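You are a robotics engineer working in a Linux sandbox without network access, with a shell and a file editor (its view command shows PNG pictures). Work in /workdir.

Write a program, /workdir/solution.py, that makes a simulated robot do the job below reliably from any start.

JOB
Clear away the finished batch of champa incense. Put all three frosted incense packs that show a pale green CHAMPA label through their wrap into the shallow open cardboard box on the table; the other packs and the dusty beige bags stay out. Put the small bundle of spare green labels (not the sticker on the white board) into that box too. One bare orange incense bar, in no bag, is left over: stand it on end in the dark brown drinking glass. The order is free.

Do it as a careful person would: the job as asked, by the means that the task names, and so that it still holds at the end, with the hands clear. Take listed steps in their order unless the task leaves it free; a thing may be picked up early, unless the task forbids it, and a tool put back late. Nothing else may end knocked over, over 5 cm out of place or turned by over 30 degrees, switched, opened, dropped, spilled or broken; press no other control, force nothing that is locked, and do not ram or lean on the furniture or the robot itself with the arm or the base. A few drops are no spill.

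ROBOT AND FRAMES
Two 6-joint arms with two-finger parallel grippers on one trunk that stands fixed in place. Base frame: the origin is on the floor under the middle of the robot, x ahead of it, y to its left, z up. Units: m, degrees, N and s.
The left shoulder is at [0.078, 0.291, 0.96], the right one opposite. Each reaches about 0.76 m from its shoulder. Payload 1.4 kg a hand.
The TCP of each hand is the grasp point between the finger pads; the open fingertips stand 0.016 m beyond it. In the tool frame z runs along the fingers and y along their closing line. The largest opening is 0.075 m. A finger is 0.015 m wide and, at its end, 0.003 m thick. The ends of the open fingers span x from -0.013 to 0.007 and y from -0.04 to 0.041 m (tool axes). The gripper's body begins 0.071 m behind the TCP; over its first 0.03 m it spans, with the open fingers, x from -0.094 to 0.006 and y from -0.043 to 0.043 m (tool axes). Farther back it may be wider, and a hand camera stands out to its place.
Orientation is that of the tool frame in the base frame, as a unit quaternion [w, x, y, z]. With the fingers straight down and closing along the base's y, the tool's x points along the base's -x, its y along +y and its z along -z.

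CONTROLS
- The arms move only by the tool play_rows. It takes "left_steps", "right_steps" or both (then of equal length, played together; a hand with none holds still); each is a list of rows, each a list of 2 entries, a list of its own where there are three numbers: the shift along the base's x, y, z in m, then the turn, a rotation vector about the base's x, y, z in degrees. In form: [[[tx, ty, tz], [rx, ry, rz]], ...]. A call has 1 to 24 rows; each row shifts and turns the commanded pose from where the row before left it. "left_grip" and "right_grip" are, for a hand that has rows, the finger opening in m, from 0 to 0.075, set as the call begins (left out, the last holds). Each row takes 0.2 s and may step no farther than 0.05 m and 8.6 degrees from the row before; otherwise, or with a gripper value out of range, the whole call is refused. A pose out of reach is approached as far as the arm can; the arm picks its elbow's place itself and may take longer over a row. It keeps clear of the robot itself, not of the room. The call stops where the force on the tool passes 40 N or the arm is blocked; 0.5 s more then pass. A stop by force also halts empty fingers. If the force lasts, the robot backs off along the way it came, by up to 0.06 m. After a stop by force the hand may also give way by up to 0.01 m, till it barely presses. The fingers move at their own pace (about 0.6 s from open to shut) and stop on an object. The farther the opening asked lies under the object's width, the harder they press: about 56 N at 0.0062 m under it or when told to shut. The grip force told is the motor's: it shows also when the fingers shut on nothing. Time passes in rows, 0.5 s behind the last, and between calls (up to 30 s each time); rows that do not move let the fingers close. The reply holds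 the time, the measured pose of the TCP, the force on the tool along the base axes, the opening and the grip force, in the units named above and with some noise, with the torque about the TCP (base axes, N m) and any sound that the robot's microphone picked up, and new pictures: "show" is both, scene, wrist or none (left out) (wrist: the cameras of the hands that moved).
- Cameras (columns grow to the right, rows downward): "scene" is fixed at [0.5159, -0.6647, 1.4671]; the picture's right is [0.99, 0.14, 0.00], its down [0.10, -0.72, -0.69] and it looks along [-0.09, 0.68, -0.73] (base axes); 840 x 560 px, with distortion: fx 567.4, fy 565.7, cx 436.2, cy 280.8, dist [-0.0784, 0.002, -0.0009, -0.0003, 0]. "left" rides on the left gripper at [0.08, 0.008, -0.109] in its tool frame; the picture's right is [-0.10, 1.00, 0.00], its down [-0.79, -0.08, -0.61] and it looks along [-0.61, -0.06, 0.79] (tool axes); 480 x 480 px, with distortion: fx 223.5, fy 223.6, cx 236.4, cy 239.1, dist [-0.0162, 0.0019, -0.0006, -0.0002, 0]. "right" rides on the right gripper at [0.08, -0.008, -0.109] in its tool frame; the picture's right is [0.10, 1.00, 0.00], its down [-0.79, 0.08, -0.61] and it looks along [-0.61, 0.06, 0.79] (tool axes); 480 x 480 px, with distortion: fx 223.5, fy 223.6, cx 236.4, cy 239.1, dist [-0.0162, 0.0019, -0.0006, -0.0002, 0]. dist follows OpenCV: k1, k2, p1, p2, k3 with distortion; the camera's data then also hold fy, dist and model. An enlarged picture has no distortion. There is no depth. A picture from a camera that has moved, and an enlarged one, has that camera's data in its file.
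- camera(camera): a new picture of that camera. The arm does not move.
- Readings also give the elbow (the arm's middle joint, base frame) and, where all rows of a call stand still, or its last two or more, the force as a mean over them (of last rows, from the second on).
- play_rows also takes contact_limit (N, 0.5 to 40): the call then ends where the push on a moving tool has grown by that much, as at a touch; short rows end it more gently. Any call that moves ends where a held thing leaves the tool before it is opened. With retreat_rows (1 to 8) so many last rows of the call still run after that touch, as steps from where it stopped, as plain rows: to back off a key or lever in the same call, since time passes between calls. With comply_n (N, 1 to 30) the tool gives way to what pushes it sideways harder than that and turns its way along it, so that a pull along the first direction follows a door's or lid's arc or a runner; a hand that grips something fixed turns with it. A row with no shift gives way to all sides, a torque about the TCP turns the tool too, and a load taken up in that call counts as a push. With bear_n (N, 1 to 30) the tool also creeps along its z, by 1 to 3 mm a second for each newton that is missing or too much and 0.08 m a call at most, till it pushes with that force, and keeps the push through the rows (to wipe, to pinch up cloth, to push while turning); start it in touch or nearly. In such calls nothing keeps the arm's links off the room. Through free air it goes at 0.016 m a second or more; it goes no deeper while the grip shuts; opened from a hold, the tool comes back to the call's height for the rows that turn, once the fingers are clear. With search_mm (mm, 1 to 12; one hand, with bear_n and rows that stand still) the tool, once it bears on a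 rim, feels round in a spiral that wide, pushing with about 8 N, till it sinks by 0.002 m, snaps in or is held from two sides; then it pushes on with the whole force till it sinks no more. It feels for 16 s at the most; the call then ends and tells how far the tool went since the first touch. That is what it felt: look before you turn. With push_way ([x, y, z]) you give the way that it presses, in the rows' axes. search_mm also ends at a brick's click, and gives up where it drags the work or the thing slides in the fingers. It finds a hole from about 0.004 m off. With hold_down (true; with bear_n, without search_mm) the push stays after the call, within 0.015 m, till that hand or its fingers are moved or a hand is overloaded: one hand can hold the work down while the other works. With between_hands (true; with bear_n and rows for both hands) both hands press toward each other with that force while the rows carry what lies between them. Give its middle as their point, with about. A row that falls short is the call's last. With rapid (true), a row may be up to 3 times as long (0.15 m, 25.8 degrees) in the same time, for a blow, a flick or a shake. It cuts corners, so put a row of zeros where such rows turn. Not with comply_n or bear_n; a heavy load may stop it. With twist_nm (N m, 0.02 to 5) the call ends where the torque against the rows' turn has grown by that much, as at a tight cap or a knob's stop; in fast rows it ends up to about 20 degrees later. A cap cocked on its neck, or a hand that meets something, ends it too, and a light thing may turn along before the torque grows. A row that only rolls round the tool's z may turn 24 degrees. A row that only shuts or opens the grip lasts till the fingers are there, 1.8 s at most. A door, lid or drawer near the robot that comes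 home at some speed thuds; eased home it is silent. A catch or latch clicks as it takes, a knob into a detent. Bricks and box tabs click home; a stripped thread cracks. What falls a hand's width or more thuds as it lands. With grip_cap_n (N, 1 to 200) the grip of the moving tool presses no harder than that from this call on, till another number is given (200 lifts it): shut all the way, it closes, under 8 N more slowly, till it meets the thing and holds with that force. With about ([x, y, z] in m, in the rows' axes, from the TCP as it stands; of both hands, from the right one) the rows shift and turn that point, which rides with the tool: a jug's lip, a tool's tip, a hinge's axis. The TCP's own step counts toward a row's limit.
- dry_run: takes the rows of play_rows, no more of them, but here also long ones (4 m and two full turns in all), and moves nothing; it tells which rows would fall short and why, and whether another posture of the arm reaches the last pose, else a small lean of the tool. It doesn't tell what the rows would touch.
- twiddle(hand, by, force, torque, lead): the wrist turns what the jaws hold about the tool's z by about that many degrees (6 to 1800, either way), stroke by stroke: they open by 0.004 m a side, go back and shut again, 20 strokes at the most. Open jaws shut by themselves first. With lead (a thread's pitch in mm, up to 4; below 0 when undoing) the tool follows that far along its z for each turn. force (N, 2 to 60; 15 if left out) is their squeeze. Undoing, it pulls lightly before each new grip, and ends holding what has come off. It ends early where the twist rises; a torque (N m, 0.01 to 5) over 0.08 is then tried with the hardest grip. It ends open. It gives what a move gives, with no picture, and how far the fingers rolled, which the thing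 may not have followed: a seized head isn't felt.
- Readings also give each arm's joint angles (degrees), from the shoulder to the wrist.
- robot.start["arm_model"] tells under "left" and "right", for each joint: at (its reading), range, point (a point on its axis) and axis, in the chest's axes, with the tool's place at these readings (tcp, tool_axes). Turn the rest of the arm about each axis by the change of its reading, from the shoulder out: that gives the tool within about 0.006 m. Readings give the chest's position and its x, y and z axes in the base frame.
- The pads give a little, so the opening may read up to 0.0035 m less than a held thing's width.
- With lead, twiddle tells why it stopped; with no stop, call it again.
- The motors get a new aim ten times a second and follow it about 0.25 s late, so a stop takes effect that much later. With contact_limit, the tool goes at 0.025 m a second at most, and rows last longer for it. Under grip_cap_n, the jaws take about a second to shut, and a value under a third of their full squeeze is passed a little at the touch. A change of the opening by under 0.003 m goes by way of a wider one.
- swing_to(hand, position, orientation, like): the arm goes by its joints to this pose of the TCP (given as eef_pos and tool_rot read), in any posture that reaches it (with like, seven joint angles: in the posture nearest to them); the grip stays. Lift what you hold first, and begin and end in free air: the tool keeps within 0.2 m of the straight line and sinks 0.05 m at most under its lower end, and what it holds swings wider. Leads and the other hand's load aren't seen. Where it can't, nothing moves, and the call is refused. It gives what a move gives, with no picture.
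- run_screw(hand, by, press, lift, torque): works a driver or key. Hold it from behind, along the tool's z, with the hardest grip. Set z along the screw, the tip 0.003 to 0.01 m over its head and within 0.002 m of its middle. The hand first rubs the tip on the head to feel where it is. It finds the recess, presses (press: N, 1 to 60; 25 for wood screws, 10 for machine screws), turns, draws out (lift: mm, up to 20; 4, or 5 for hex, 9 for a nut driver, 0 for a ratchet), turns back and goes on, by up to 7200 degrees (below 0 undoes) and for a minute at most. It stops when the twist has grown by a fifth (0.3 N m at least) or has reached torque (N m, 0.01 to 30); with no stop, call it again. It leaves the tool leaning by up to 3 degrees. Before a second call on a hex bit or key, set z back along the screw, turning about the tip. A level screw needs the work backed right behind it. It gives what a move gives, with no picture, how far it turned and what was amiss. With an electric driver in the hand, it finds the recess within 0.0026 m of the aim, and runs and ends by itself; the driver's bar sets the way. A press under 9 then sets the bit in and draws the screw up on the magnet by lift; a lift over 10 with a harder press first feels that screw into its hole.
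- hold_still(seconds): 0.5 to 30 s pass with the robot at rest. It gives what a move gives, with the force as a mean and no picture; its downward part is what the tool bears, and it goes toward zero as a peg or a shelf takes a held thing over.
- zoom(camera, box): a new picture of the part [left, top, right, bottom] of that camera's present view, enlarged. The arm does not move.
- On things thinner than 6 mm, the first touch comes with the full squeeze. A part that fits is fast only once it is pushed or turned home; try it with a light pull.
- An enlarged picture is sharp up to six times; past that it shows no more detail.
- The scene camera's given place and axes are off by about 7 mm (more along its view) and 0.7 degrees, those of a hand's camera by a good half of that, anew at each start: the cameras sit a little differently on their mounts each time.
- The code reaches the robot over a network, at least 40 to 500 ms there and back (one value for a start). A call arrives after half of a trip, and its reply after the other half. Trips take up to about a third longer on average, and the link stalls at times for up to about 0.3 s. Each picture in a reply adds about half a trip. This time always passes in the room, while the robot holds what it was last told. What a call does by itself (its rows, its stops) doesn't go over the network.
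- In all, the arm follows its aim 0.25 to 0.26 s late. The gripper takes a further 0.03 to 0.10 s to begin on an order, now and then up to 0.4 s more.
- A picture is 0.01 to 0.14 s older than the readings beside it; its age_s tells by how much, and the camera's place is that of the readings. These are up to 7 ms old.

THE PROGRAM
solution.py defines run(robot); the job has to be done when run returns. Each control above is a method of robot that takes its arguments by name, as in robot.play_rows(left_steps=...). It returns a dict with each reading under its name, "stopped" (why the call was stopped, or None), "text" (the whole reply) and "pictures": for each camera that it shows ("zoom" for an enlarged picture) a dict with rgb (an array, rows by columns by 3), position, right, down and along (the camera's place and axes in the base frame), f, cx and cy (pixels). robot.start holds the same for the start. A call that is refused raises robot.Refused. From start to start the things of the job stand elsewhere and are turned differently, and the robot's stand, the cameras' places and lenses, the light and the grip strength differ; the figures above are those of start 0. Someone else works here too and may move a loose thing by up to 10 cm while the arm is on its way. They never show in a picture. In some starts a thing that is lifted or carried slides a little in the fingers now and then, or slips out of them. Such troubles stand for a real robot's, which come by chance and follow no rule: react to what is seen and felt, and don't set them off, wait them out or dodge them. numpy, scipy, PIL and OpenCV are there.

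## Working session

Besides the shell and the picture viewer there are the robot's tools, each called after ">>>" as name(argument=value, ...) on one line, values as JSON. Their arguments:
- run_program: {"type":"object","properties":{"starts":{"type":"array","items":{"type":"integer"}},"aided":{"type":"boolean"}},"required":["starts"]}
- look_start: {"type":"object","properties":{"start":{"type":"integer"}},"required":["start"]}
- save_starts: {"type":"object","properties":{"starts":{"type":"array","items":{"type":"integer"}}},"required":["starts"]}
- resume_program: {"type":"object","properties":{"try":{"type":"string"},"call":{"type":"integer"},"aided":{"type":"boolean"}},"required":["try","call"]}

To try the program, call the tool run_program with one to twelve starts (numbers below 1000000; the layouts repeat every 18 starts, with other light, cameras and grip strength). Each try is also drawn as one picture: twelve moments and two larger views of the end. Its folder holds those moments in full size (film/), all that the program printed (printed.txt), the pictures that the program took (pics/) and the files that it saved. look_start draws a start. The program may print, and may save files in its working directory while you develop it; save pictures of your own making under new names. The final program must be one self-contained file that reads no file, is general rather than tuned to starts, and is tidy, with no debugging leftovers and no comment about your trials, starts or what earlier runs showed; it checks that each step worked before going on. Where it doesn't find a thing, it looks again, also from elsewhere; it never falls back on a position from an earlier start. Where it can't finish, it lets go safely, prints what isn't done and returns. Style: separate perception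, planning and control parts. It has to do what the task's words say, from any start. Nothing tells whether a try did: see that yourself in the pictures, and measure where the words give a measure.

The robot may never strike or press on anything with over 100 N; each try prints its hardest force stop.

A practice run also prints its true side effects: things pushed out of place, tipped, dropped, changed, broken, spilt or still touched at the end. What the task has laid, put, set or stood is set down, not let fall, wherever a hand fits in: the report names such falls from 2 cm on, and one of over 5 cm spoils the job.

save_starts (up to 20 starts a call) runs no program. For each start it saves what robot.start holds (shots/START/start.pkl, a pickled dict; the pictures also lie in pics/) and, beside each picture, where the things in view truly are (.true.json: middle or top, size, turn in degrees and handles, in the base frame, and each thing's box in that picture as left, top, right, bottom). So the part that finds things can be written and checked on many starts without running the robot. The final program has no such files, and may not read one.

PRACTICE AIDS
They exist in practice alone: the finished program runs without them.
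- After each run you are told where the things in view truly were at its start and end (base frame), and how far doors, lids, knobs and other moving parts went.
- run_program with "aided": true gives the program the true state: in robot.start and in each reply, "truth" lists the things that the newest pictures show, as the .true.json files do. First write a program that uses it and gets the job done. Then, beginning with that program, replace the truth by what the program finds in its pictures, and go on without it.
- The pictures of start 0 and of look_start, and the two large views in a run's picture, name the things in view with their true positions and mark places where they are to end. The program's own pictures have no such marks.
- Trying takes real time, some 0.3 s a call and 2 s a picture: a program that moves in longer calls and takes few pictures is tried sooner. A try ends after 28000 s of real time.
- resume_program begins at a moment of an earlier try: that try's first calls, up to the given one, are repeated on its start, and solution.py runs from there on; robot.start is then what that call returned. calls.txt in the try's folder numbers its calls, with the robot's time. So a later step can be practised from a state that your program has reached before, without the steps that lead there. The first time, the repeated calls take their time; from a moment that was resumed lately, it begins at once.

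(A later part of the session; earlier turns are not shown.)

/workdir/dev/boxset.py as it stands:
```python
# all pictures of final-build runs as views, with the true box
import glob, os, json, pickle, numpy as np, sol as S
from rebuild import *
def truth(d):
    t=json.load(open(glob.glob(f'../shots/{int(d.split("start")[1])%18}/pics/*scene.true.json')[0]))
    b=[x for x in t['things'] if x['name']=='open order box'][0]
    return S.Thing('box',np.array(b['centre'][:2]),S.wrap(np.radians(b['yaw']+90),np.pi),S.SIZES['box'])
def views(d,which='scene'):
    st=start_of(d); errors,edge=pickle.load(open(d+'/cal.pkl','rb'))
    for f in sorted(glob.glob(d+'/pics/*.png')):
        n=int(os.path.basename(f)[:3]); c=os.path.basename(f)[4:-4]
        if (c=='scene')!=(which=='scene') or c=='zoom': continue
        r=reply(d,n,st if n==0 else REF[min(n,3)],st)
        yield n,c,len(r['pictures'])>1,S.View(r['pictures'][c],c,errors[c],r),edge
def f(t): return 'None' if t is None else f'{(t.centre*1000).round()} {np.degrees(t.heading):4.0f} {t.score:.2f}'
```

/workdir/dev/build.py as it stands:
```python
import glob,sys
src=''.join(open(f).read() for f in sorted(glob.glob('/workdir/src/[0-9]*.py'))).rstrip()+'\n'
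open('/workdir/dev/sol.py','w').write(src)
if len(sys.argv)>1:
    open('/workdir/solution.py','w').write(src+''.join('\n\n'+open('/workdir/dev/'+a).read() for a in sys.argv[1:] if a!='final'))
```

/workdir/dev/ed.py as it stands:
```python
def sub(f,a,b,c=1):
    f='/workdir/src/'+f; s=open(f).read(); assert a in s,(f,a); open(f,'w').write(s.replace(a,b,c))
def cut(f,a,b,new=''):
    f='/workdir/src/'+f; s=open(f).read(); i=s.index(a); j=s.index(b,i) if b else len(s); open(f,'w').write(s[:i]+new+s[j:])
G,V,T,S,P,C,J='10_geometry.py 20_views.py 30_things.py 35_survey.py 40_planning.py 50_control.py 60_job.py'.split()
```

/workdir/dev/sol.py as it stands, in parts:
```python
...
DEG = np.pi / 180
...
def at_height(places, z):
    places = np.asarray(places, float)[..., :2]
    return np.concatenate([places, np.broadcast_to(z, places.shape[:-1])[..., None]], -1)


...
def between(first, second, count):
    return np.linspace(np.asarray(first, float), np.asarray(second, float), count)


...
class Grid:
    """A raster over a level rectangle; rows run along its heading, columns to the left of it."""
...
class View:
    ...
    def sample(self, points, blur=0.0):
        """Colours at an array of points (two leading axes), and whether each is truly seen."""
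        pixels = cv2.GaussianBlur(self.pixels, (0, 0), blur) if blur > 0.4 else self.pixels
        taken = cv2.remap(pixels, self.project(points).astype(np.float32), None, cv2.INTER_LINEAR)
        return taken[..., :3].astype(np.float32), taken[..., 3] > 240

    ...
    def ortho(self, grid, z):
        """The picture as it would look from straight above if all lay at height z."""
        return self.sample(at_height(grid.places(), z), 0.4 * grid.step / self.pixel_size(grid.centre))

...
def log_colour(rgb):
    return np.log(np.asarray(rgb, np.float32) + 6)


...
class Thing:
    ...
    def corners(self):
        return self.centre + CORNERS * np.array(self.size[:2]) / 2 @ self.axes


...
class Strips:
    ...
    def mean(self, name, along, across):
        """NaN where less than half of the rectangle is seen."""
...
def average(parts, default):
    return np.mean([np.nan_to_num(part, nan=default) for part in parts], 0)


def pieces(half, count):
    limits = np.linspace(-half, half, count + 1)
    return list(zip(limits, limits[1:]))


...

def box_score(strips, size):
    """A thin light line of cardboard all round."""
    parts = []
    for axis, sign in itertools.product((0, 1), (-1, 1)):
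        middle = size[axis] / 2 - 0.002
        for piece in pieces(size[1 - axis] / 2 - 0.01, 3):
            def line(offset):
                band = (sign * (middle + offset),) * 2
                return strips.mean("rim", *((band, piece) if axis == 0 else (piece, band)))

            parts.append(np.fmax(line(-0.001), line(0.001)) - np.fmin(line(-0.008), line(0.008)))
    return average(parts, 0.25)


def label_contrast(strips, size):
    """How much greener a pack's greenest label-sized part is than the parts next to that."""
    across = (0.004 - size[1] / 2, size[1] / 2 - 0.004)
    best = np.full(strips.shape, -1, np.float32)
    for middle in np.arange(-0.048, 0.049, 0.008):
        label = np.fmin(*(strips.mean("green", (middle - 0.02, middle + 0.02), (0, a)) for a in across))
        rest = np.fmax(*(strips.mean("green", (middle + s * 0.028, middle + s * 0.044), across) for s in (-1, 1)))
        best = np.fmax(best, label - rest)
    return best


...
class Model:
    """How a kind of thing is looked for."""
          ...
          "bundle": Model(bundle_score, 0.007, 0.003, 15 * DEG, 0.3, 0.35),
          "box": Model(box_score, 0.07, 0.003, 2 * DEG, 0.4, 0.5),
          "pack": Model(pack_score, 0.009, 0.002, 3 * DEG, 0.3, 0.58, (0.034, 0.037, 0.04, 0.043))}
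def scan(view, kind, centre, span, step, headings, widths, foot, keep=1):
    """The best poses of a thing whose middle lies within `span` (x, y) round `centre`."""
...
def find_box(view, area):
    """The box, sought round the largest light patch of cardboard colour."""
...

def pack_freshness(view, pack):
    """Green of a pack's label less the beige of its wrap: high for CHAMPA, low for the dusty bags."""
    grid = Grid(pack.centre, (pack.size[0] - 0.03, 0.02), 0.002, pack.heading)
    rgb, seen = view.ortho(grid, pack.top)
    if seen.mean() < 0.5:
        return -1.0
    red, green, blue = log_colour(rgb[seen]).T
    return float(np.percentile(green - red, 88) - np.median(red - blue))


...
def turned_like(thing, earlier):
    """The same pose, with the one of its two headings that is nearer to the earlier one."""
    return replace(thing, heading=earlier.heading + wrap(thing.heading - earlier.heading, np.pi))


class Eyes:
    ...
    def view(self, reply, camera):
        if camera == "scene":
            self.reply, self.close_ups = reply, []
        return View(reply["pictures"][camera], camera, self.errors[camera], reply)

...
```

```bash
cd /workdir/dev; cat > e93.py <<'E'
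from ed import *
cut(T,'def box_score','def label_contrast','''def rim_score(strips, size, axis, sign):
    """A thin light line of cardboard along one side of a rectangle."""
    def line(piece, offset):
        band = (sign * (size[axis] / 2 + offset),) * 2
        return strips.mean("rim", *((band, piece) if axis == 0 else (piece, band)))

    return average([np.fmax(line(piece, -0.001), line(piece, 0.001)) - np.fmin(line(piece, -0.008), line(piece, 0.008))
                    for piece in pieces(size[1 - axis] / 2 - 0.008, 3)], 0.3)


def box_score(strips, size):
    """A rim all round, whose faintest side counts most; it may look a little larger or smaller than it is."""
    sides = np.array([[rim_score(strips, np.array(size) - 2 * inset, axis, sign) for axis in (0, 1) for sign in (-1, 1)]
                      for inset in (0.0015, 0.003, 0.0045, 0.006)])
    return (sides.mean(1) + sides.min(1)).max(0) / 2


''')
E
python e93.py; python build.py; cat > t62.py <<'E'
from boxset import *
import sys, time
for d in sorted(glob.glob('../runs/02[45]_start*'))[int(sys.argv[1])::2]:
    T=truth(d); rows=[]
    for n,c,arm,v,edge in views(d):
        if n==0: continue
        area=(edge,0.8,-0.45,0.4)
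        if n==3:
            t=time.time(); B=S.find_box(v,area); t=time.time()-t
            r=S.scan(v,'box',T.centre,(0.2,0.2),0.003,np.arange(0,np.pi,2*S.DEG),(0.22,),0.75)[0]
            rq=S.scan(v,'box',T.centre,(0.2,0.2),0.003,T.heading+np.arange(20,160,2)*S.DEG,(0.22,),0.75)
            q=S.scan(v,'box',T.centre,(0.08,0.08),0.0015,T.heading+np.arange(86,94,.5)*S.DEG,(0.22,),0.75)
            print(d[-3:],'true',f(T),'found',f(B),f'{t:.1f}s rough {r.score:.2f} wrong rough {rq[0].score if rq else 0:.2f} wrong fine {q[0].score if q else 0:.2f}')
            continue
        b=S.scan(v,'box',B.centre,(0.024,0.024),0.0015,B.heading+np.arange(-4,4.1,.5)*S.DEG,(0.22,),0.75)
        rows.append(f"{b[0].score*100:.0f}/{np.abs(S.turned_like(b[0],B).corners()-B.corners()).max()*1000:.0f}{'a'*arm}" if b else 'none')
    print('    ',' '.join(rows),flush=True)
E
python t62.py 0 > o0.txt & python t62.py 1 > o1.txt; wait; cat o0.txt o1.txt
```

```text
183 true [ 402. -206.]   -1 1.00 found [ 403. -205.]   -1 0.66 0.5s rough 0.49 wrong rough 0.18 wrong fine 0.22
     59/2a 58/2a 51/2a 68/2 65/2a 67/2a 36/3a 40/1 68/2 69/4a 69/4a 68/2 69/4a 69/4a 51/2a 68/2 55/2a 51/4a 56/4a 68/2 68/1a 69/1a 51/2a 69/2 55/2a 51/4a 58/2a 71/4 72/4a 73/4a 61/2a 72/4 63/2a 56/4a 57/2a 72/3 73/3a 73/3a 72/3 73/2a 73/2a 58/2a 67/4
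186 true [ 378. -183.]    4 1.00 found [ 384. -183.]    4 0.78 0.5s rough 0.58 wrong rough 0.24 wrong fine 0.25
     77/2a 78/0a 76/0a 79/2 76/0a 77/0a 72/1a 72/0 79/0 76/0a 76/0a 79/0 82/0a 82/0a 43/2a 83/1 81/1a 81/1a 82/0a 83/1 81/1a 81/1a 52/2a 85/2 86/2a 86/2a 85/2a 86/2 84/2a 84/2a 47/1a 85/2 86/2a 86/2a 76/2a 85/2
203 true [ 470. -169.]  -81 1.00 found [ 469. -165.]  -80 0.75 0.5s rough 0.54 wrong rough 0.22 wrong fine 0.25
     69/2a 68/2a 70/2a 74/2 71/2a 71/2a 63/2a 62/2 72/2 70/2a 69/2a 72/2 69/2a 69/2a 70/2a 72/2 69/2a 68/2a 48/0a 72/2 69/2a 70/2a 71/2a 72/2 70/2a 68/2a 49/1a 87/2 86/2a 86/2a 73/1a 89/2 89/2a 89/2a 90/2 89/2a 90/2a 73/1a 91/2
198 true [ 414. -216.]   71 1.00 found [ 400. -222.]   70 0.70 0.7s rough 0.47 wrong rough 0.26 wrong fine 0.29
     70/2a 70/2a 59/2a 76/3 76/3a 76/3a 76/3a 76/3 77/3a 77/3a 78/2a 74/2 76/3 76/3a 76/3a 76/3 76/3a 76/3a 76/3a 76/3 75/2a 76/2a 53/1a 78/1 78/1a 78/1a 78/1a 78/1 83/2a 83/2a 63/1a 79/1 78/1a 78/1a 78/1 79/1a 78/1a 79/1 78/1a 78/1a 58/4a 78/1
200 true [ 357. -158.]   76 1.00 found [ 363. -156.]   76 0.58 0.6s rough 0.45 wrong rough 0.19 wrong fine 0.23
     41/0a 41/0a 57/0a 56/0 57/0 57/0a 56/0a 59/2a 57/0 57/0a 58/0a 58/0 57/0a 58/0a 47/0a 58/0 51/0a 54/0a 53/4a 63/2 64/2a 64/3a 48/4a 63/2 52/3a 52/2a 55/2a 63/2 65/4a 64/2a 63/2 64/2a 64/4a 50/1a 68/1
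202 true [ 356. -154.]   85 1.00 found [ 358. -148.]   86 0.56 0.6s rough 0.39 wrong rough 0.21 wrong fine 0.24
     none none 55/2a 55/2 55/0 none none 56/0 41/2a 43/2a 55/2a 63/0 43/3a 50/0a 40/0a 64/0 41/0a 39/2a 47/2a 64/0 44/1a 50/0a 50/0a 64/0 44/0a 44/1a 51/4a 66/0 none 30/19a 42/1a 67/0
206 true [ 421. -167.]  -19 1.00 found [ 413. -163.]  -19 0.50 0.5s rough 0.36 wrong rough 0.00 wrong fine 0.20
     33/3a 32/16a 42/2a 47/2 51/1 none none 50/1 38/4a 41/2a 48/2a 48/1 44/2a 46/1a 41/3a 48/1 42/2a 41/3a 32/22a 48/1 35/4a 33/2a 39/2a 53/2 none none 46/2a 53/2
208 true [ 330. -123.]   11 1.00 found [ 328. -126.]   11 0.53 0.5s rough 0.41 wrong rough 0.18 wrong fine 0.22
     41/1a 42/1a 36/2a 52/0 53/0 41/2a 44/2a 53/0 37/0a 44/1a 59/1a 64/2 60/2a 64/2a 51/2a 64/2 53/2a 53/2a 72/2a 65/1 64/2a 65/2a 64/1 64/2a 64/2a 51/1a 65/1 44/2a 44/2a 59/2a 67/1
221 true [ 470. -169.]  -81 1.00 found [ 461. -170.]  -80 0.75 0.5s rough 0.53 wrong rough 0.20 wrong fine 0.26
     75/0a 75/0a 75/2a 76/2 76/2a 76/1a 76/1a 76/1 76/2 76/2a 76/2a 76/2 76/2a 76/2a 49/2a 76/1 76/1a 76/1a 76/2a 76/1 75/1a 74/1a 42/4a 76/1 77/1a 77/1a 77/1a 76/1 74/1a 73/1a 75/1 74/1a 73/1a 45/2a 76/1 77/1a 76/1a 76/1 77/1a 76/1a 60/2a 76/1
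184 true [ 356. -154.]   85 1.00 found [ 352. -153.]   84 0.61 0.5s rough 0.41 wrong rough 0.21 wrong fine 0.23
     58/0a 58/0a 58/0a 57/0 61/0 57/0a 58/0a 60/0 57/0a 58/0a 52/3a 61/2 59/2a 59/2a 57/2a 61/2 60/0a 60/0a 60/1a 85/1 85/1a 85/0a 85/1a 85/1 84/1a 83/1a 68/1a 85/1 85/1a 85/1a 75/2a 85/1
188 true [ 421. -167.]  -19 1.00 found [ 417. -171.]  -19 0.56 0.5s rough 0.42 wrong rough 0.18 wrong fine 0.22
     53/3a 53/0a 32/0a 45/3 55/0 53/3a 53/3a 56/0 51/0a 51/0a 48/2a 74/2 71/2a 71/2a 65/1a 74/2 62/2a 64/2a 71/2a 77/2 77/2a 77/2a 57/2a 80/2 79/2a 78/2a 45/2a 79/3
205 true [ 392. -246.]  -71 1.00 found [ 389. -248.]  -72 0.64 0.5s rough 0.45 wrong rough 0.18 wrong fine 0.22
     60/2a 62/2a 48/2a 68/2 63/1 64/2a 64/2a 63/1 64/2a 63/2a 61/2a 65/2 64/2a 64/2a 43/0a 74/2 75/2a 75/2a 42/2a 75/2 62/2a 72/0a 76/2 76/2a 76/2a 59/1a 77/2
199 true [ 380. -164.]    7 1.00 found [ 386. -157.]    8 0.81 0.5s rough 0.60 wrong rough 0.24 wrong fine 0.26
     82/0a 81/1a 54/2a 34/4 79/0 77/0a 78/0a 80/0 76/0a 75/0a 63/0a 85/3 84/3a 83/3a 83/3a 84/3 83/3a 82/3a 48/3a 83/3 83/2a 83/2a 46/3a 84/3 83/3a 84/2a 61/3a 84/2
201 true [ 402. -206.]   -1 1.00 found [ 402. -203.]    0 0.55 0.5s rough 0.46 wrong rough 0.18 wrong fine 0.25
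     42/0a 44/0a 40/0a 55/0 47/1a 52/0a 32/1a 27/0 55/0 62/0a 61/0a 55/0 56/0a 57/0a 37/0a 55/0 45/0a 45/0a 49/1a 56/0 63/0a 63/0a 38/0a 56/0 46/0a 47/0a 57/1a 76/0 80/0a 80/0a 44/1a 75/0 58/0a 58/0a 57/1a 81/0 81/1a 82/1a 64/5a 80/0
204 true [ 378. -183.]    4 1.00 found [ 387. -180.]    4 0.59 0.6s rough 0.40 wrong rough 0.20 wrong fine 0.23
     43/2a 43/2a 56/1a 58/1 55/1a 55/1a 38/2a 32/0 58/1 59/1a 58/1a 58/1 59/1a 63/0a 40/2a 58/1 54/0a 55/0a 43/2a 48/2a 61/0 60/0a 60/0a 58/0a 60/0 58/0a 60/0a 55/0a 59/1 60/1a 60/1a 48/0a 59/1
207 true [ 457. -269.]    1 1.00 found [ 456. -268.]    0 0.68 0.5s rough 0.48 wrong rough 0.19 wrong fine 0.25
     66/0a 64/0a 59/3a 68/0 55/3a 57/0a 63/0a 68/0 69/0a 69/0a 42/1a 33/0 67/0 69/0a 69/0a 67/0 69/0a 69/0a 61/0a 68/0 62/0a 62/0a 67/0 62/0a 61/0a 56/4a 80/1 81/1a 81/1a 65/1a 80/1 67/1a 65/1a 58/4a 84/1 85/1a 86/1a 74/1a 85/1 48/9a 58/4a 52/5a 84/1
209 true [ 356. -165.]  -10 1.00 found [ 354. -163.]  -10 0.51 0.5s rough 0.39 wrong rough 0.18 wrong fine 0.22
     51/2a 51/1a 50/2a 44/2 51/2 53/2a 53/1a 51/2 52/1a 52/1a 60/1a 62/0 61/0a 61/0a 49/1a 61/0 50/2a 50/2a 54/2a 66/0 66/0a 66/2a 67/0 66/0a 66/0a 50/1a 67/0 61/1a 61/0a 67/1 61/1a 63/2a 50/2a 70/1 70/1a 70/1a 70/1 70/1a 70/1a 39/2a 73/1
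223 true [ 392. -246.]  -71 1.00 found [ 395. -246.]  -70 0.69 0.5s rough 0.48 wrong rough 0.18 wrong fine 0.22
     66/1a 68/0a 44/3a 44/0 70/1 71/1a 72/1a 70/1 74/1a 76/1a 60/2a 72/2 73/2a 70/2a 73/2 69/2a 69/2a 49/2a 87/4 87/4a 87/4a 86/4a 87/4 87/4a 88/4a 52/4a 86/4 87/4a 87/4a 87/4 87/4a 87/4a 60/5a 85/4
```

```bash
cd /workdir/dev; python - <<'E'
from ed import *
sub(T,'Model(box_score, 0.07, 0.003, 2 * DEG, 0.4, 0.5)','Model(box_score, 0.07, 0.003, 2 * DEG, 0.36, 0.38)')
E
python build.py; cat > t63.py <<'E'
from boxset import *
import sys
def err(b,T): return 'None' if b is None else f"{b.score*100:.0f}/{np.abs(S.turned_like(b,T).corners()-T.corners()).max()*1000:.0f}"
for d in sorted(glob.glob('../runs/02[45]_start*'))[int(sys.argv[1])::2]:
    T=truth(d)
    print(d[-3:],' '.join(err(S.find_box(v,(edge,0.8,-0.45,0.4)),T) for n,c,arm,v,edge in views(d) if arm),flush=True)
    print('   hands',' '.join(err(S.find_box(v,(edge,0.8,-0.45,0.4)),T) for n,c,arm,v,edge in views(d,'hand') if n<3),flush=True)
E
python t63.py 0 > o0.txt & python t63.py 1 > o1.txt; wait; cat o0.txt o1.txt
```

```text
183 79/3 58/2 58/2 50/4 64/2 64/2 None 67/3 67/2 67/3 67/3 48/2 55/2 50/2 57/4 69/2 69/2 50/2 54/2 50/1 58/2 73/1 74/1 61/2 63/2 56/2 57/2 74/2 74/2 74/2 74/2 57/3
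   hands 52/5 68/2 None 61/3 None 39/9
186 86/6 78/6 78/6 76/6 76/6 75/6 72/6 76/7 76/5 82/5 82/5 43/7 82/5 82/5 82/6 81/6 81/5 52/7 86/5 87/5 85/5 85/5 85/5 47/7 87/5 86/7 77/6
   hands 63/1 62/3 None 52/6 None 40/268
203 76/6 69/5 68/7 71/7 72/7 72/7 65/6 72/7 71/7 70/7 70/7 72/7 71/7 70/7 49/7 71/7 70/8 72/7 72/7 70/7 49/6 87/8 86/8 72/7 89/6 89/6 89/6 89/6 71/7
   hands None 41/5 None 57/9 None 45/9
198 73/17 70/18 69/18 59/17 77/16 77/16 77/16 78/16 77/16 79/17 77/16 77/16 77/16 77/16 77/16 75/18 76/17 52/16 76/17 77/16 77/17 83/16 82/17 None 77/16 77/17 77/16 77/17 77/17 77/17 57/18
   hands None 49/15 None 55/18 None 41/29
200 77/7 40/8 41/6 56/6 58/6 56/6 59/8 59/6 58/6 59/6 59/6 46/8 53/6 53/7 54/7 65/7 66/7 48/11 52/7 51/7 55/7 64/8 65/7 65/7 66/8 49/7
   hands 47/4 56/3 None 61/5 None 41/9
202 None None None 55/6 None None 42/254 42/262 55/7 42/258 50/7 40/7 40/6 39/4 47/10 44/7 50/7 50/6 44/6 44/6 51/9 None None 41/7
   hands 40/12 54/6 None 57/2 None 39/5
206 70/8 None None 41/12 None None None 41/11 48/10 44/10 46/9 41/10 43/10 41/6 None None None 39/11 None None 45/11
   hands 55/15 65/10 None 59/11 None 44/245
208 70/4 42/4 41/2 None 42/4 44/5 None 44/4 59/3 61/2 64/2 52/2 53/2 54/6 72/5 64/2 65/4 65/4 65/4 51/4 44/5 44/6 59/4
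   hands 55/5 57/7 None 50/11 None 43/2
221 76/13 75/13 76/13 76/11 78/11 78/11 79/11 79/11 79/11 78/11 78/11 49/10 79/11 79/11 79/11 78/11 74/13 42/10 76/11 76/11 76/11 74/12 73/13 74/11 73/11 45/12 75/13 75/13 75/13 75/13 60/11
   hands None None None 65/18 None 44/7
184 75/4 57/5 57/5 58/4 57/5 57/5 57/5 57/5 53/5 59/4 59/4 58/4 59/4 60/4 65/3 83/4 82/4 84/5 82/3 82/3 68/4 85/3 85/3 75/2
   hands 55/6 55/7 None 55/7 None 38/265
188 64/6 53/5 53/5 None 53/5 54/5 51/7 51/7 48/6 72/6 72/6 66/6 63/5 64/5 70/5 78/6 78/6 57/8 79/6 80/6 45/4
   hands None 55/5 None 57/15 None 45/9
205 74/4 60/3 62/3 46/7 64/6 65/5 64/3 63/3 62/5 66/4 65/4 43/4 76/5 76/5 42/5 62/4 73/3 77/5 77/3 60/4
   hands 52/6 51/9 None 49/6 None None
199 86/9 85/10 82/9 53/8 77/10 77/10 75/10 75/10 63/10 84/11 84/11 83/10 81/12 80/14 48/12 84/10 81/10 46/13 84/10 84/10 61/13
   hands 57/8 70/6 None 56/12 None 41/269
201 79/6 42/5 44/6 41/5 46/3 52/5 None 61/5 61/5 57/5 57/5 None 45/5 46/5 50/5 61/5 61/5 39/5 47/5 47/5 56/5 81/5 80/5 44/5 58/5 58/5 57/5 81/5 81/6 64/6
   hands 54/6 67/6 None 62/4 None 39/8
204 75/8 44/9 43/10 57/9 56/9 56/9 None 60/9 60/9 60/9 64/9 39/7 55/9 55/9 43/9 48/8 59/9 59/9 56/9 57/9 58/9 55/10 60/9 60/9 48/9
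   hands 54/4 61/4 40/7 58/8 None None
207 66/3 65/3 64/3 59/0 54/3 56/3 63/3 69/3 69/3 41/4 67/3 68/3 68/3 68/3 61/3 62/3 61/3 62/3 61/3 56/1 80/3 80/3 64/3 66/3 64/2 58/1 85/3 86/3 73/3 47/6 58/1 51/0
   hands None 53/5 None 55/4 None None
209 57/2 51/4 51/4 50/4 52/4 52/4 51/2 52/4 60/3 61/4 61/4 49/2 50/2 50/2 54/1 67/3 67/3 67/3 67/3 50/2 62/2 62/2 60/4 63/2 51/3 70/4 70/4 70/2 70/4 39/2
   hands 41/9 60/4 None 59/3 None 40/254
223 78/4 67/4 69/4 44/2 72/4 72/4 75/4 77/4 60/5 71/4 69/1 68/4 68/1 48/3 85/7 86/7 86/6 85/6 85/7 52/7 86/5 85/5 86/5 85/5 60/6
   hands 45/4 51/1 None 47/4 None 39/6
```

```bash
cd /workdir/dev; python - <<'E'
from ed import *
sub(T,'2 * DEG, 0.36, 0.38)','2 * DEG, 0.34, 0.37)')
sub(T,'- 0.008, 3)], 0.3)','- 0.008, 3)], 0.1)')
E
python build.py; python t63.py 0 > o0.txt & python t63.py 1 > o1.txt; wait; cat o0.txt o1.txt | tr ' ' '\n' | python -c "
import sys,re
L=[l.strip() for l in sys.stdin]; P=[tuple(map(int,l.split('/'))) for l in L if '/' in l]
print('None',L.count('None'),'found',len(P),'bad',[p for p in P if p[1]>19])"; grep hands o0.txt o1.txt
```

```text
None 145 found 435 bad []
o0.txt:   hands 42/5 63/2 None 56/3 None None
o0.txt:   hands 53/1 57/3 None 51/6 None None
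o0.txt:   hands None None None 49/10 None None
o0.txt:   hands None 42/13 None 50/18 None None
o0.txt:   hands 37/4 50/2 None 56/5 None None
o0.txt:   hands None 47/7 None 54/0 None None
o0.txt:   hands 44/15 63/10 None 50/12 None None
o0.txt:   hands 45/5 52/7 None 42/11 None None
o0.txt:   hands None None None 60/18 None None
o1.txt:   hands 44/6 46/7 None 51/7 None None
o1.txt:   hands None 45/5 None 48/14 None None
o1.txt:   hands 40/6 47/9 None 44/6 None None
o1.txt:   hands 46/8 66/10 None 51/13 None None
o1.txt:   hands 45/6 62/6 None 56/4 None None
o1.txt:   hands 43/6 57/4 None 56/8 None None
o1.txt:   hands None 43/5 None 53/4 None None
o1.txt:   hands None 52/4 None 51/3 None None
o1.txt:   hands None 42/1 None 42/3 None None
```

```bash
cd /workdir; cat src/10_geometry.py; cat runs/025_start223/calls.txt | awk '{printf "%s:%s:%s ", $1,$2,substr($4,1,1)}'; ls runs/025_start223/pics/*.png | xargs -n1 basename | tr '\n' ' '
```

```text
# ======================================================================================
# Geometry: the robot's build and the sizes of the things
# ======================================================================================

DEG = np.pi / 180
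UP = np.array([0.0, 0.0, 1.0])
HANDS = ("left", "right")
CAMERAS = ("scene",) + HANDS
SIDE = {"left": 1, "right": -1}

TABLE_Z = 0.75
STAND_EDGE, STAND_SIDE, STAND_TOP = 0.15, 0.44, 0.85     # the beam that the arms stand on
WORK_AREA = (0.14, 0.86, -0.50, 0.44)        # x0, x1, y0, y1: what the arms can get at

MAX_OPENING = 0.075
LEAST_GRIP = 0.007                           # fingers that read less hold nothing
FINGER_TIP = 0.016                           # how far the fingertips stand beyond the TCP
# A finger's cross-sections in the tool frame: z, x from, x to, thickness.
FINGER_SECTIONS = np.array([(0.016, -0.006, 0.004, 0.002), (0.0, -0.013, 0.006, 0.006),
                            (-0.02, -0.032, 0.007, 0.012), (-0.04, -0.06, 0.007, 0.019),
                            (-0.055, -0.094, 0.007, 0.024), (-0.075, -0.094, 0.007, 0.024)])
HAND_CAMERA = np.array([0.088, 0.0, -0.119])
SHOULDER = np.array([0.06, 0.3, 0.96])       # the left arm's first axis; the right is opposite
SHOULDER_OFFSET = 0.02
UPPER_ARM = 0.264
FOREARM = (0.245, 0.06)
WRIST_LINK = 0.074
WRIST_IN_TOOL = np.array([-0.044, 0.0, -0.1662])


def unit(angle):
    """The level unit vector(s) at this heading."""
    return np.stack([np.cos(angle), np.sin(angle)], -1)


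def at_height(places, z):
    places = np.asarray(places, float)[..., :2]
    return np.concatenate([places, np.broadcast_to(z, places.shape[:-1])[..., None]], -1)


def wrap(angle, period=2 * np.pi):
    return (angle + period / 2) % period - period / 2


def turn(vector):
    """Rotation matrix of a rotation vector."""
    return Rotation.from_rotvec(vector).as_matrix()


def turn_between(first, second):
    """The rotation vector, in base axes, that takes one orientation to another."""
    return Rotation.from_matrix(second @ first.T).as_rotvec()


def tool_axes(heading, pitch=0.0, roll=0.0):
    """A tool that points down with its camera behind it, leaning ahead and then to the left."""
    angles = np.stack(np.broadcast_arrays(heading, -np.asarray(pitch, float), roll), -1)
    matrices = Rotation.from_euler("ZYX", angles.reshape(-1, 3)).as_matrix()
    return (matrices * [-1, 1, -1]).reshape(angles.shape[:-1] + (3, 3))


def read_pose(reply, hand):
    w, x, y, z = reply[hand + "_tool_rot"]
    return np.array(reply[hand + "_eef_pos"], float), Rotation.from_quat([x, y, z, w]).as_matrix()


def between(first, second, count):
    return np.linspace(np.asarray(first, float), np.asarray(second, float), count)


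def dot(first, second):
    return (first * second).sum(-1)


def arm_joints(hand, position, axes):
    """The six joint angles for the tool pose(s), elbow up; NaN where out of reach."""
    side, x, z = SIDE[hand], axes[..., 0], axes[..., 2]
    wrist = position + axes @ WRIST_IN_TOOL - SHOULDER * [1, side, 1]
    swing = np.arctan2(wrist[..., 1], wrist[..., 0])
    out, across = at_height(unit(swing), 0), at_height(unit(swing + np.pi / 2), 0)
    slope = np.arctan2(z[..., 2], dot(z, out))
    far = dot(wrist, out) - WRIST_LINK * np.cos(slope) - SHOULDER_OFFSET
    high = wrist[..., 2] - WRIST_LINK * np.sin(slope)
    span = np.hypot(far, high)
    with np.errstate(invalid="ignore"):
        upper = np.arctan2(high, far) + np.arccos(
            (UPPER_ARM ** 2 + span ** 2 - np.hypot(*FOREARM) ** 2) / (2 * UPPER_ARM * span))
    fore = (np.arctan2(high - UPPER_ARM * np.sin(upper), far - UPPER_ARM * np.cos(upper))
            - np.arctan2(*FOREARM[::-1]))
    under = np.sin(slope)[..., None] * out - np.cos(slope)[..., None] * UP
    roll = np.arctan2(dot(np.cross(under, x), z), dot(under, x))
    yaw = np.arcsin(np.clip(dot(z, across), -1, 1))
    return np.stack([-side * swing, np.pi / 2 - upper, upper - fore, wrap(fore - slope),
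                     np.pi / 2 + side * yaw, -side * roll], -1)


def arm_pose(hand, joints):
    """The tool's position and axes at the joint angles."""
    side = SIDE[hand]
    swing, lift, bend, pitch, yaw, roll = np.moveaxis(np.asarray(joints)[..., None], -2, 0)
    out, across = (at_height(unit(a - side * swing[..., 0]), 0) for a in (0, np.pi / 2))

    def sloping(angle):
        return np.cos(angle) * out + np.sin(angle) * UP

    fore = np.pi / 2 - lift - bend
    link, under = sloping(fore - pitch), sloping(fore - pitch - np.pi / 2)
    wrist = (SHOULDER * [1, side, 1] + SHOULDER_OFFSET * out + UPPER_ARM * sloping(np.pi / 2 - lift)
             + FOREARM[0] * sloping(fore) + FOREARM[1] * sloping(fore + np.pi / 2) + WRIST_LINK * link)
    z = np.sin(yaw) * link - side * np.cos(yaw) * across
    sideways = np.sin(yaw) * across + side * np.cos(yaw) * link
    x = np.cos(roll) * under - side * np.sin(roll) * sideways
    y = np.cos(roll) * sideways + side * np.sin(roll) * under
    axes = np.stack([x, y, z], -1)
    return wrist - axes @ WRIST_IN_TOOL, axes


def finger_rings(opening, side):
    """The corners of one finger's cross-sections in the tool frame."""
    inner = side * opening / 2
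    return np.array([[(a, inner, z), (b, inner, z), (b, inner + side * t, z), (a, inner + side * t, z)]
                     for z, a, b, t in FINGER_SECTIONS])


def arm_spheres(reply, hand):
    """Spheres (x, y, z, radius) that enclose an arm and its hand as they now stand."""
    position, axes = read_pose(reply, hand)
    shoulder = SHOULDER * [1, SIDE[hand], 1]
    elbow = np.array(reply[hand + "_elbow"])
    reach = reply[hand + "_grip_width"] / 2
    in_tool = [(-0.044, 0, -0.24, 0.07), (-0.044, 0, -0.166, 0.1), (-0.044, 0, -0.1, 0.078),
               (0.03, 0, -0.122, 0.026), (0.06, 0, -0.122, 0.026), (*HAND_CAMERA, 0.032)]
    for side in (-1, 1):
        in_tool += [(-0.002, side * (reach + 0.003), 0.004, 0.016),
                    (-0.013, side * (reach + 0.006), -0.02, 0.026),
                    (-0.016, side * (reach + 0.011), -0.052, 0.032),
                    (-0.066, side * (reach + 0.011), -0.062, 0.036)]
    spheres = np.array(in_tool)
    spheres[:, :3] = position + spheres[:, :3] @ axes.T
    links = np.vstack([between(shoulder, elbow, 6), between(elbow, spheres[0, :3], 7)])
    return np.vstack([spheres, np.c_[links, np.full(len(links), 0.075)]])


1:2.0:p 2:4.2:p 3:7.8:p 4:19.7:z 5:20.3:z 6:20.6:z 7:21.4:z 8:21.7:z 9:39.4:p 10:41.7:p 11:43.0:p 12:45.3:p 13:46.6:p 14:48.0:p 15:52.2:p 16:52.6:z 17:54.0:p 18:54.2:z 19:55.4:p 20:62.5:p 21:63.6:p 22:64.6:p 23:66.1:p 24:70.1:p 25:70.4:z 26:86.6:p 27:88.9:p 28:90.2:p 29:91.4:p 30:94.0:p 31:95.5:p 32:97.7:p 33:99.2:p 34:102.4:p 35:104.3:z 36:104.6:z 37:105.1:z 38:105.4:z 39:119.8:p 40:122.2:p 41:123.5:p 42:124.8:p 43:127.9:p 44:129.7:p 45:131.2:p 46:135.6:p 47:139.4:p 48:141.4:p 49:146.4:p 50:148.2:p 51:149.3:p 52:150.7:p 53:154.1:p 54:156.1:z 55:156.5:z 56:156.9:z 57:157.2:z 58:168.9:p 59:170.9:p 60:172.3:p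 61:173.6:p 62:176.0:p 63:178.0:p 64:180.4:p 65:181.5:p 66:185.9:p 67:188.4:z 68:188.7:z 69:189.1:z 70:189.5:z 71:203.7:p 72:206.0:p 73:207.4:p 74:210.1:p 75:211.8:p 76:213.2:p 77:216.7:p 78:218.7:p 79:223.7:p 80:224.8:p 81:226.2:p 82:229.6:p 83:231.6:z 84:232.0:z 85:232.3:z 86:232.8:z 87:243.5:p 88:245.7:p 89:247.1:p 90:249.1:p 91:250.8:p 92:252.1:p 93:255.7:p 94:257.7:p 95:261.1:p 96:262.5:p 97:263.8:p 98:267.5:p 99:269.7:z 100:270.1:z 101:270.4:z 102:270.8:z 103:280.7:p 104:282.9:p 105:284.3:p 106:286.9:p 107:288.6:p 108:289.9:p 109:292.8:p 110:294.8:p 111:299.6:p 112:301.5:p 113:303.8:p 114:304.9:p 115:306.3:p 116:309.5:p 117:318.2:p 118:320.4:p 119:321.7:p 120:322.9:p 121:325.8:p 122:327.0:p 123:328.7:p 124:330.2:p 125:333.8:p 126:334.3:z 127:339.5:p 128:341.8:p 129:343.1:p 130:344.2:p 131:346.1:p 132:347.2:p 133:348.4:p 134:353.1:p 135:355.1:p 136:356.4:p 137:363.2:p 138:364.4:p 139:365.5:p 140:366.9:p 141:372.1:p 000_left.png 000_right.png 000_scene.png 001_left.png 001_right.png 002_left.png 002_right.png 003_scene.png 004_zoom.png 006_zoom.png 007_zoom.png 008_zoom.png 009_zoom.png 010_right.png 010_scene.png 011_right.png 011_scene.png 017_right.png 017_scene.png 018_zoom.png 019_scene.png 020_zoom.png 027_scene.png 028_zoom.png 029_left.png 029_scene.png 030_left.png 030_scene.png 039_scene.png 040_zoom.png 041_zoom.png 042_zoom.png 043_zoom.png 044_right.png 044_scene.png 045_right.png 045_scene.png 053_right.png 053_scene.png 060_scene.png 061_zoom.png 062_zoom.png 063_zoom.png 064_zoom.png 065_right.png 065_scene.png 066_right.png 066_scene.png 074_scene.png 075_zoom.png 076_zoom.png 077_zoom.png 078_zoom.png 079_right.png 079_scene.png 080_right.png 080_scene.png 085_right.png 085_scene.png 090_scene.png 091_zoom.png 092_zoom.png 093_zoom.png 094_zoom.png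 095_left.png 095_scene.png 096_left.png 096_scene.png 101_left.png 101_scene.png 106_scene.png 107_zoom.png 108_zoom.png 109_zoom.png 110_zoom.png 111_right.png 111_scene.png 112_right.png 112_scene.png 117_right.png 117_scene.png 124_scene.png 125_left.png 125_scene.png 126_left.png 126_scene.png 133_scene.png 134_zoom.png 135_left.png 135_scene.png 136_left.png 136_scene.png 142_left.png 142_scene.png 149_scene.png 
```

```bash
cd /workdir/runs/025_start223/pics; python - <<'E'
import cv2, numpy as np
def L(n,h=420):
    a=cv2.imread(n+'.png'); return cv2.resize(a,(int(a.shape[1]*h/a.shape[0]),h))
r1=np.hstack([L('066_scene'),L('074_scene'),L('080_right')]); r2=np.hstack([L('090_scene'),L('149_scene'),L('066_right')])
cv2.imwrite('/workdir/pics/v.png',np.vstack([r1,r2]))
E
```

```text
(no output)
```

View /workdir/pics/v.png

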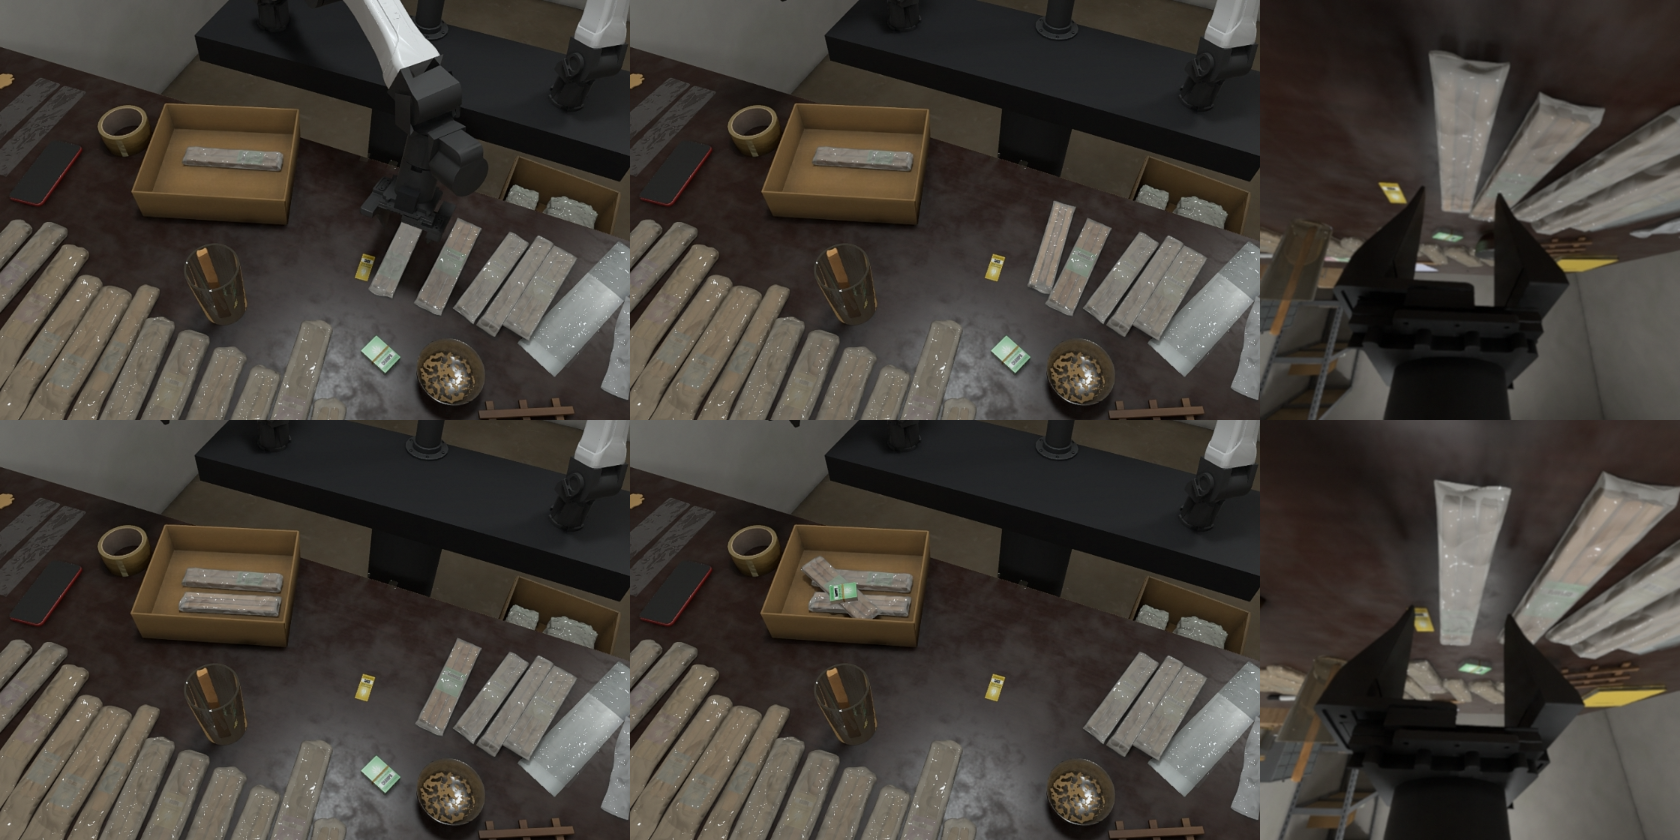

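```bash
cd /workdir/dev; cat > e94.py <<'E'
from ed import *
sub(T,'def pack_freshness','''def covers_box_rim(view, box):
    """How much of the length of the box's rim is hidden by something that is not cardboard."""
    sides = zip(box.corners(), np.roll(box.corners(), 1, 0))
    rim = np.vstack([between(first, second, 120) for first, second in sides])
    bands = box.centre + np.linspace(0.94, 1.0, 7)[:, None, None] * (rim - box.centre)
    rgb, seen = view.sample(at_height(bands, box.top))
    logs = log_colour(rgb)
    return float(2 * sum(box.size[:2]) * (seen & (logs[..., 0] - logs[..., 2] < 0.45)).all(0).mean())


def pack_freshness''')
E
python e94.py; python build.py; cat > t64.py <<'E'
from boxset import *
import sys
for d in sorted(glob.glob('../runs/02[45]_start*'))[int(sys.argv[1])::2]:
    out=[]
    for n,c,arm,v,edge in views(d):
        if not arm:
            b=S.find_box(v,(edge,0.8,-0.45,0.4)); out.append(f'{n}:'+(f'{S.covers_box_rim(v,b)*1000:.0f}' if b else '-'))
    print(d[-3:],' '.join(out),flush=True)
E
python t64.py 0 > o0.txt & python t64.py 1 > o1.txt; wait; cat o0.txt o1.txt
```

```text
183 3:0 20:0 31:152 39:0 50:0 65:0 82:0 94:0 111:0 123:0 141:0 150:0 164:0
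186 3:0 23:0 35:0 43:0 53:0 74:0 89:0 105:0 117:0 133:0 151:0
203 3:0 23:0 35:0 43:0 54:0 73:0 93:0 105:0 122:0 136:0 146:0 161:0
198 3:0 23:0 37:0 50:0 58:0 68:0 83:0 99:0 111:0 127:0 137:0 143:0 157:0
200 3:2 18:0 25:2 41:2 50:0 67:2 85:4 97:4 116:8 120:4 133:2
202 3:0 18:0 25:0 39:0 60:0 72:0 88:0 100:0 116:0 129:0
206 3:0 19:6 26:0 36:0 56:0 73:0 85:0 101:0 116:0
208 3:0 20:18 27:0 37:0 55:0 72:0 89:0 97:0 109:0 122:0
221 3:0 26:0 38:0 47:0 58:0 76:0 93:0 108:0 120:0 128:0 145:0 155:0 169:0
184 3:0 19:0 29:0 39:0 59:0 74:0 90:0 102:0 117:0 129:0
188 3:0 19:54 26:0 36:0 54:0 75:0 91:0 103:0 116:0
205 3:0 19:0 26:0 37:0 55:0 73:0 88:0 97:0 110:0
199 3:0 21:- 31:0 42:0 61:0 76:0 93:0 108:0 120:0
201 3:0 20:0 32:- 40:0 51:0 66:0 83:0 95:0 111:0 123:0 139:0 151:0
204 3:0 24:0 37:- 47:0 58:0 81:26 102:16 117:16 136:44 151:46
207 3:0 23:0 37:0 47:- 54:0 65:0 80:0 89:0 104:0 117:0 132:0 144:0 157:0
209 3:0 18:86 25:0 37:0 58:0 77:0 93:0 103:0 118:0 132:0 146:0 155:0 171:0
223 3:0 19:196 27:0 39:0 60:0 74:0 90:0 106:0 124:0 133:0 149:0
```

```bash
cd /workdir/dev; python - <<'E'
from ed import *
cut(T,'def covers_box_rim','def pack_freshness','''def rim_tints(view, box):
    """How strong the colour of cardboard is every 2 mm along the box's rim; NaN where it is not seen."""
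    sides = zip(box.corners(), np.roll(box.corners(), 1, 0))
    rim = np.vstack([between(first, second, 120) for first, second in sides])
    bands = box.centre + np.linspace(0.94, 1.0, 7)[:, None, None] * (rim - box.centre)
    rgb, seen = view.sample(at_height(bands, box.top))
    logs = log_colour(rgb)
    return np.where(seen, logs[..., 0] - logs[..., 2], np.nan).max(0)


def newly_on_rim(before, after, box):
    """The length of the box's rim that something pale has come to cover between two views."""
    earlier, later = (rim_tints(view, box) for view in (before, after))
    return 0.002 * ((earlier > 0.5) & (later < 0.65 * earlier)).sum()


''')
E
python build.py; cat > t64.py <<'E'
from boxset import *
import sys
for d in sorted(glob.glob('../runs/02[45]_start*'))[int(sys.argv[1])::2]:
    out=[]; last=None; lastn=0
    for n,c,arm,v,edge in views(d):
        if not arm and (n==3 or n-lastn>2):
            b=S.find_box(v,(edge,0.8,-0.45,0.4))
            if last: out.append(f'{n}:'+(f'{S.newly_on_rim(last,v,b)*1000:.0f}' if b else '-'))
            last=v
        lastn=n
    print(d[-3:],' '.join(out),flush=True)
E
python t64.py 0 > o0.txt & python t64.py 1 > o1.txt; wait; cat o0.txt o1.txt; cat slip.py short.py
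```

```text
183 20:0 39:0 50:0 65:0 82:0 94:0 111:0 123:0 141:0 150:0 164:0
186 23:0 43:0 53:0 74:2 89:0 105:0 117:0 133:0 151:0
203 23:0 43:0 54:0 73:0 93:0 105:0 122:0 136:0 146:0 161:0
198 23:0 37:0 58:0 68:0 83:0 99:0 111:0 127:0 137:0 143:0 157:8
200 25:0 41:0 50:0 67:0 85:0 97:0 116:0 133:0
202 25:0 39:0 60:0 72:0 88:0 100:0 116:0 129:0
206 26:0 36:0 56:0 73:0 85:0 101:0 116:0
208 27:0 37:0 55:0 72:0 89:0 97:0 109:0 122:0
221 26:4 47:0 58:0 76:0 93:0 108:0 120:0 145:0 155:0 169:0
184 29:0 39:0 59:0 74:0 90:0 102:0 117:0 129:2
188 26:0 36:0 54:0 75:0 91:0 103:0 116:0
205 26:0 37:0 55:0 73:0 88:0 97:0 110:0
199 31:0 42:0 61:6 76:0 93:0 108:0 120:0
201 20:0 40:0 51:0 66:0 83:0 95:0 111:0 123:0 139:0 151:0
204 24:0 47:0 58:0 81:38 102:0 117:0 136:32 151:0
207 23:0 37:0 54:0 65:0 80:0 104:0 117:0 132:0 144:0 157:0
209 25:0 37:0 58:0 77:0 93:0 103:0 118:0 132:0 146:0 155:0 171:0
223 27:0 39:0 60:0 74:0 90:0 106:0 124:0 133:0 149:16
# practice only: lets go of the held thing at a random moment of some carries
_rng = np.random.default_rng()
_left = [2]; _plan = [None]
_carry0, _play0 = Job.carry, Body._play
def _carry(job, hand):
    first = job.held.hover > 0
    _plan[0] = None
    if first and _left[0] and _rng.random() < (0.15 if job.held.thing.fallen else 0.55 if job.held.kind == 'put' else 0.2):
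        _plan[0] = dict(call=int(_rng.choice([1, 1, 1, 1, 1, 2])), n=0)
    try: return _carry0(job, hand)
    finally: _plan[0] = None
def _play(body, steps, grips, **o):
    p = _plan[0]
    if p is None: return _play0(body, steps, grips, **o)
    p['n'] += 1
    if p['n'] - 1 != p['call']: return _play0(body, steps, grips, **o)
    (hand, rows), = steps.items(); _plan[0] = None; _left[0] -= 1
    k = int(_rng.integers(1, max(2, len(rows) - 1)))
    _play0(body, {hand: rows[:k]}, {})
    _say('#### INJECT call', p['call'], 'row', k, 'of', len(rows))
    _play0(body, {hand: rows[k:k + 2] or [Body.STILL]}, {hand: min(body.width(hand) + 0.012, 0.075)})
    _play0(body, {hand: [Body.STILL]}, {hand: 0.0})
    raise Trouble('it has slipped from the fingers')
Job.carry, Body._play = _carry, _play
Job.MOST_SETBACKS = 6
Job.MOST_ACTIONS = 18
Job.MOST_SETBACKS = 4
Job.MOST_ACTIONS = 15
```

```bash
cd /workdir/dev; python - <<'E'
from ed import *
sub(T,'np.linspace(0.94, 1.0, 7)','np.linspace(0.92, 1.01, 10)')
E
python build.py; python t64.py 0 > o0.txt & python t64.py 1 > o1.txt; wait; cat o0.txt o1.txt | sed 's/ [0-9]*:0\b//g'
python - <<'E'
from boxset import *
import cv2
d='../runs/025_start223'
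V={n:v for n,c,arm,v,edge in views(d) if n in (133,149)}
b=S.find_box(V[149],(0.2,0.8,-0.45,0.4)); e,l=(S.rim_tints(V[n],b) for n in (133,149)); k=np.flatnonzero((e>.5)&(l<.65*e)); print(k,e[k].round(2),l[k].round(2),np.nanmedian(e))
E
```

```text
183
186
203
198 157:8
200
202
206
208
221 26:32
184 129:2
188
205
199 61:2
201
204 81:28 136:38
207
209
223 149:16
[ 87  88  89 104 105 106 107] [1.24 1.52 1.5  1.29 1.52 1.36 1.24] [0.75 0.75 0.77 0.74 0.74 0.74 0.73] 0.7331526
```

```bash
cd /workdir/dev; python - <<'E'
from ed import *
cut(T,'def rim_tints','def pack_freshness','''def covered_rim(view, box):
    """The length of the box's rim along which something pale shows in place of cardboard."""
    sides = zip(box.corners(), np.roll(box.corners(), 1, 0))
    rim = np.vstack([between(first, second, 120) for first, second in sides])
    band = box.centre + np.linspace(0.93, 1.0, 8)[:, None, None] * (rim - box.centre)
    rgb, seen = view.sample(at_height(band, box.top))
    tints = (log_colour(rgb[..., 0]) - log_colour(rgb[..., 2])).max(0)
    return 2 * sum(box.size[:2]) * np.mean(seen.all(0) & (tints < 0.7 * np.median(tints)))


''')
E
python build.py; sed -i 's/S.newly_on_rim(last,v,b)/(S.covered_rim(v,b)-S.covered_rim(last,b))/' t64.py; python t64.py 0 > o0.txt & python t64.py 1 > o1.txt; wait; cat o0.txt o1.txt | sed 's/ [0-9]*:0\b//g' | tr '\n' '|'
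```

```text
183|186|203|198|200 25:2 85:24 116:4|202|206|208|221|184 74:2 117:2|188|205|199|201|204 81:42 102:-6 136:30 151:-2|207|209|223|
```

```bash
cd /workdir/dev; python - <<'E'
from boxset import *
import cv2
tiles=[]
for d,ns in (('../runs/025_start200',(67,85)),('../runs/025_start204',(81,136))):
    V={n:v for n,c,arm,v,edge in views(d) if n in ns}
    for n in ns:
        v=V[n]; b=S.find_box(v,(0.2,0.8,-0.45,0.4)); g=S.Grid(b.centre,(0.34,0.3),0.0008,b.heading); tiles.append(v.ortho(g,0.82)[0][...,::-1])
cv2.imwrite('../pics/v.png',np.hstack(tiles).astype(np.uint8))
E
```

```text
(no output)
```

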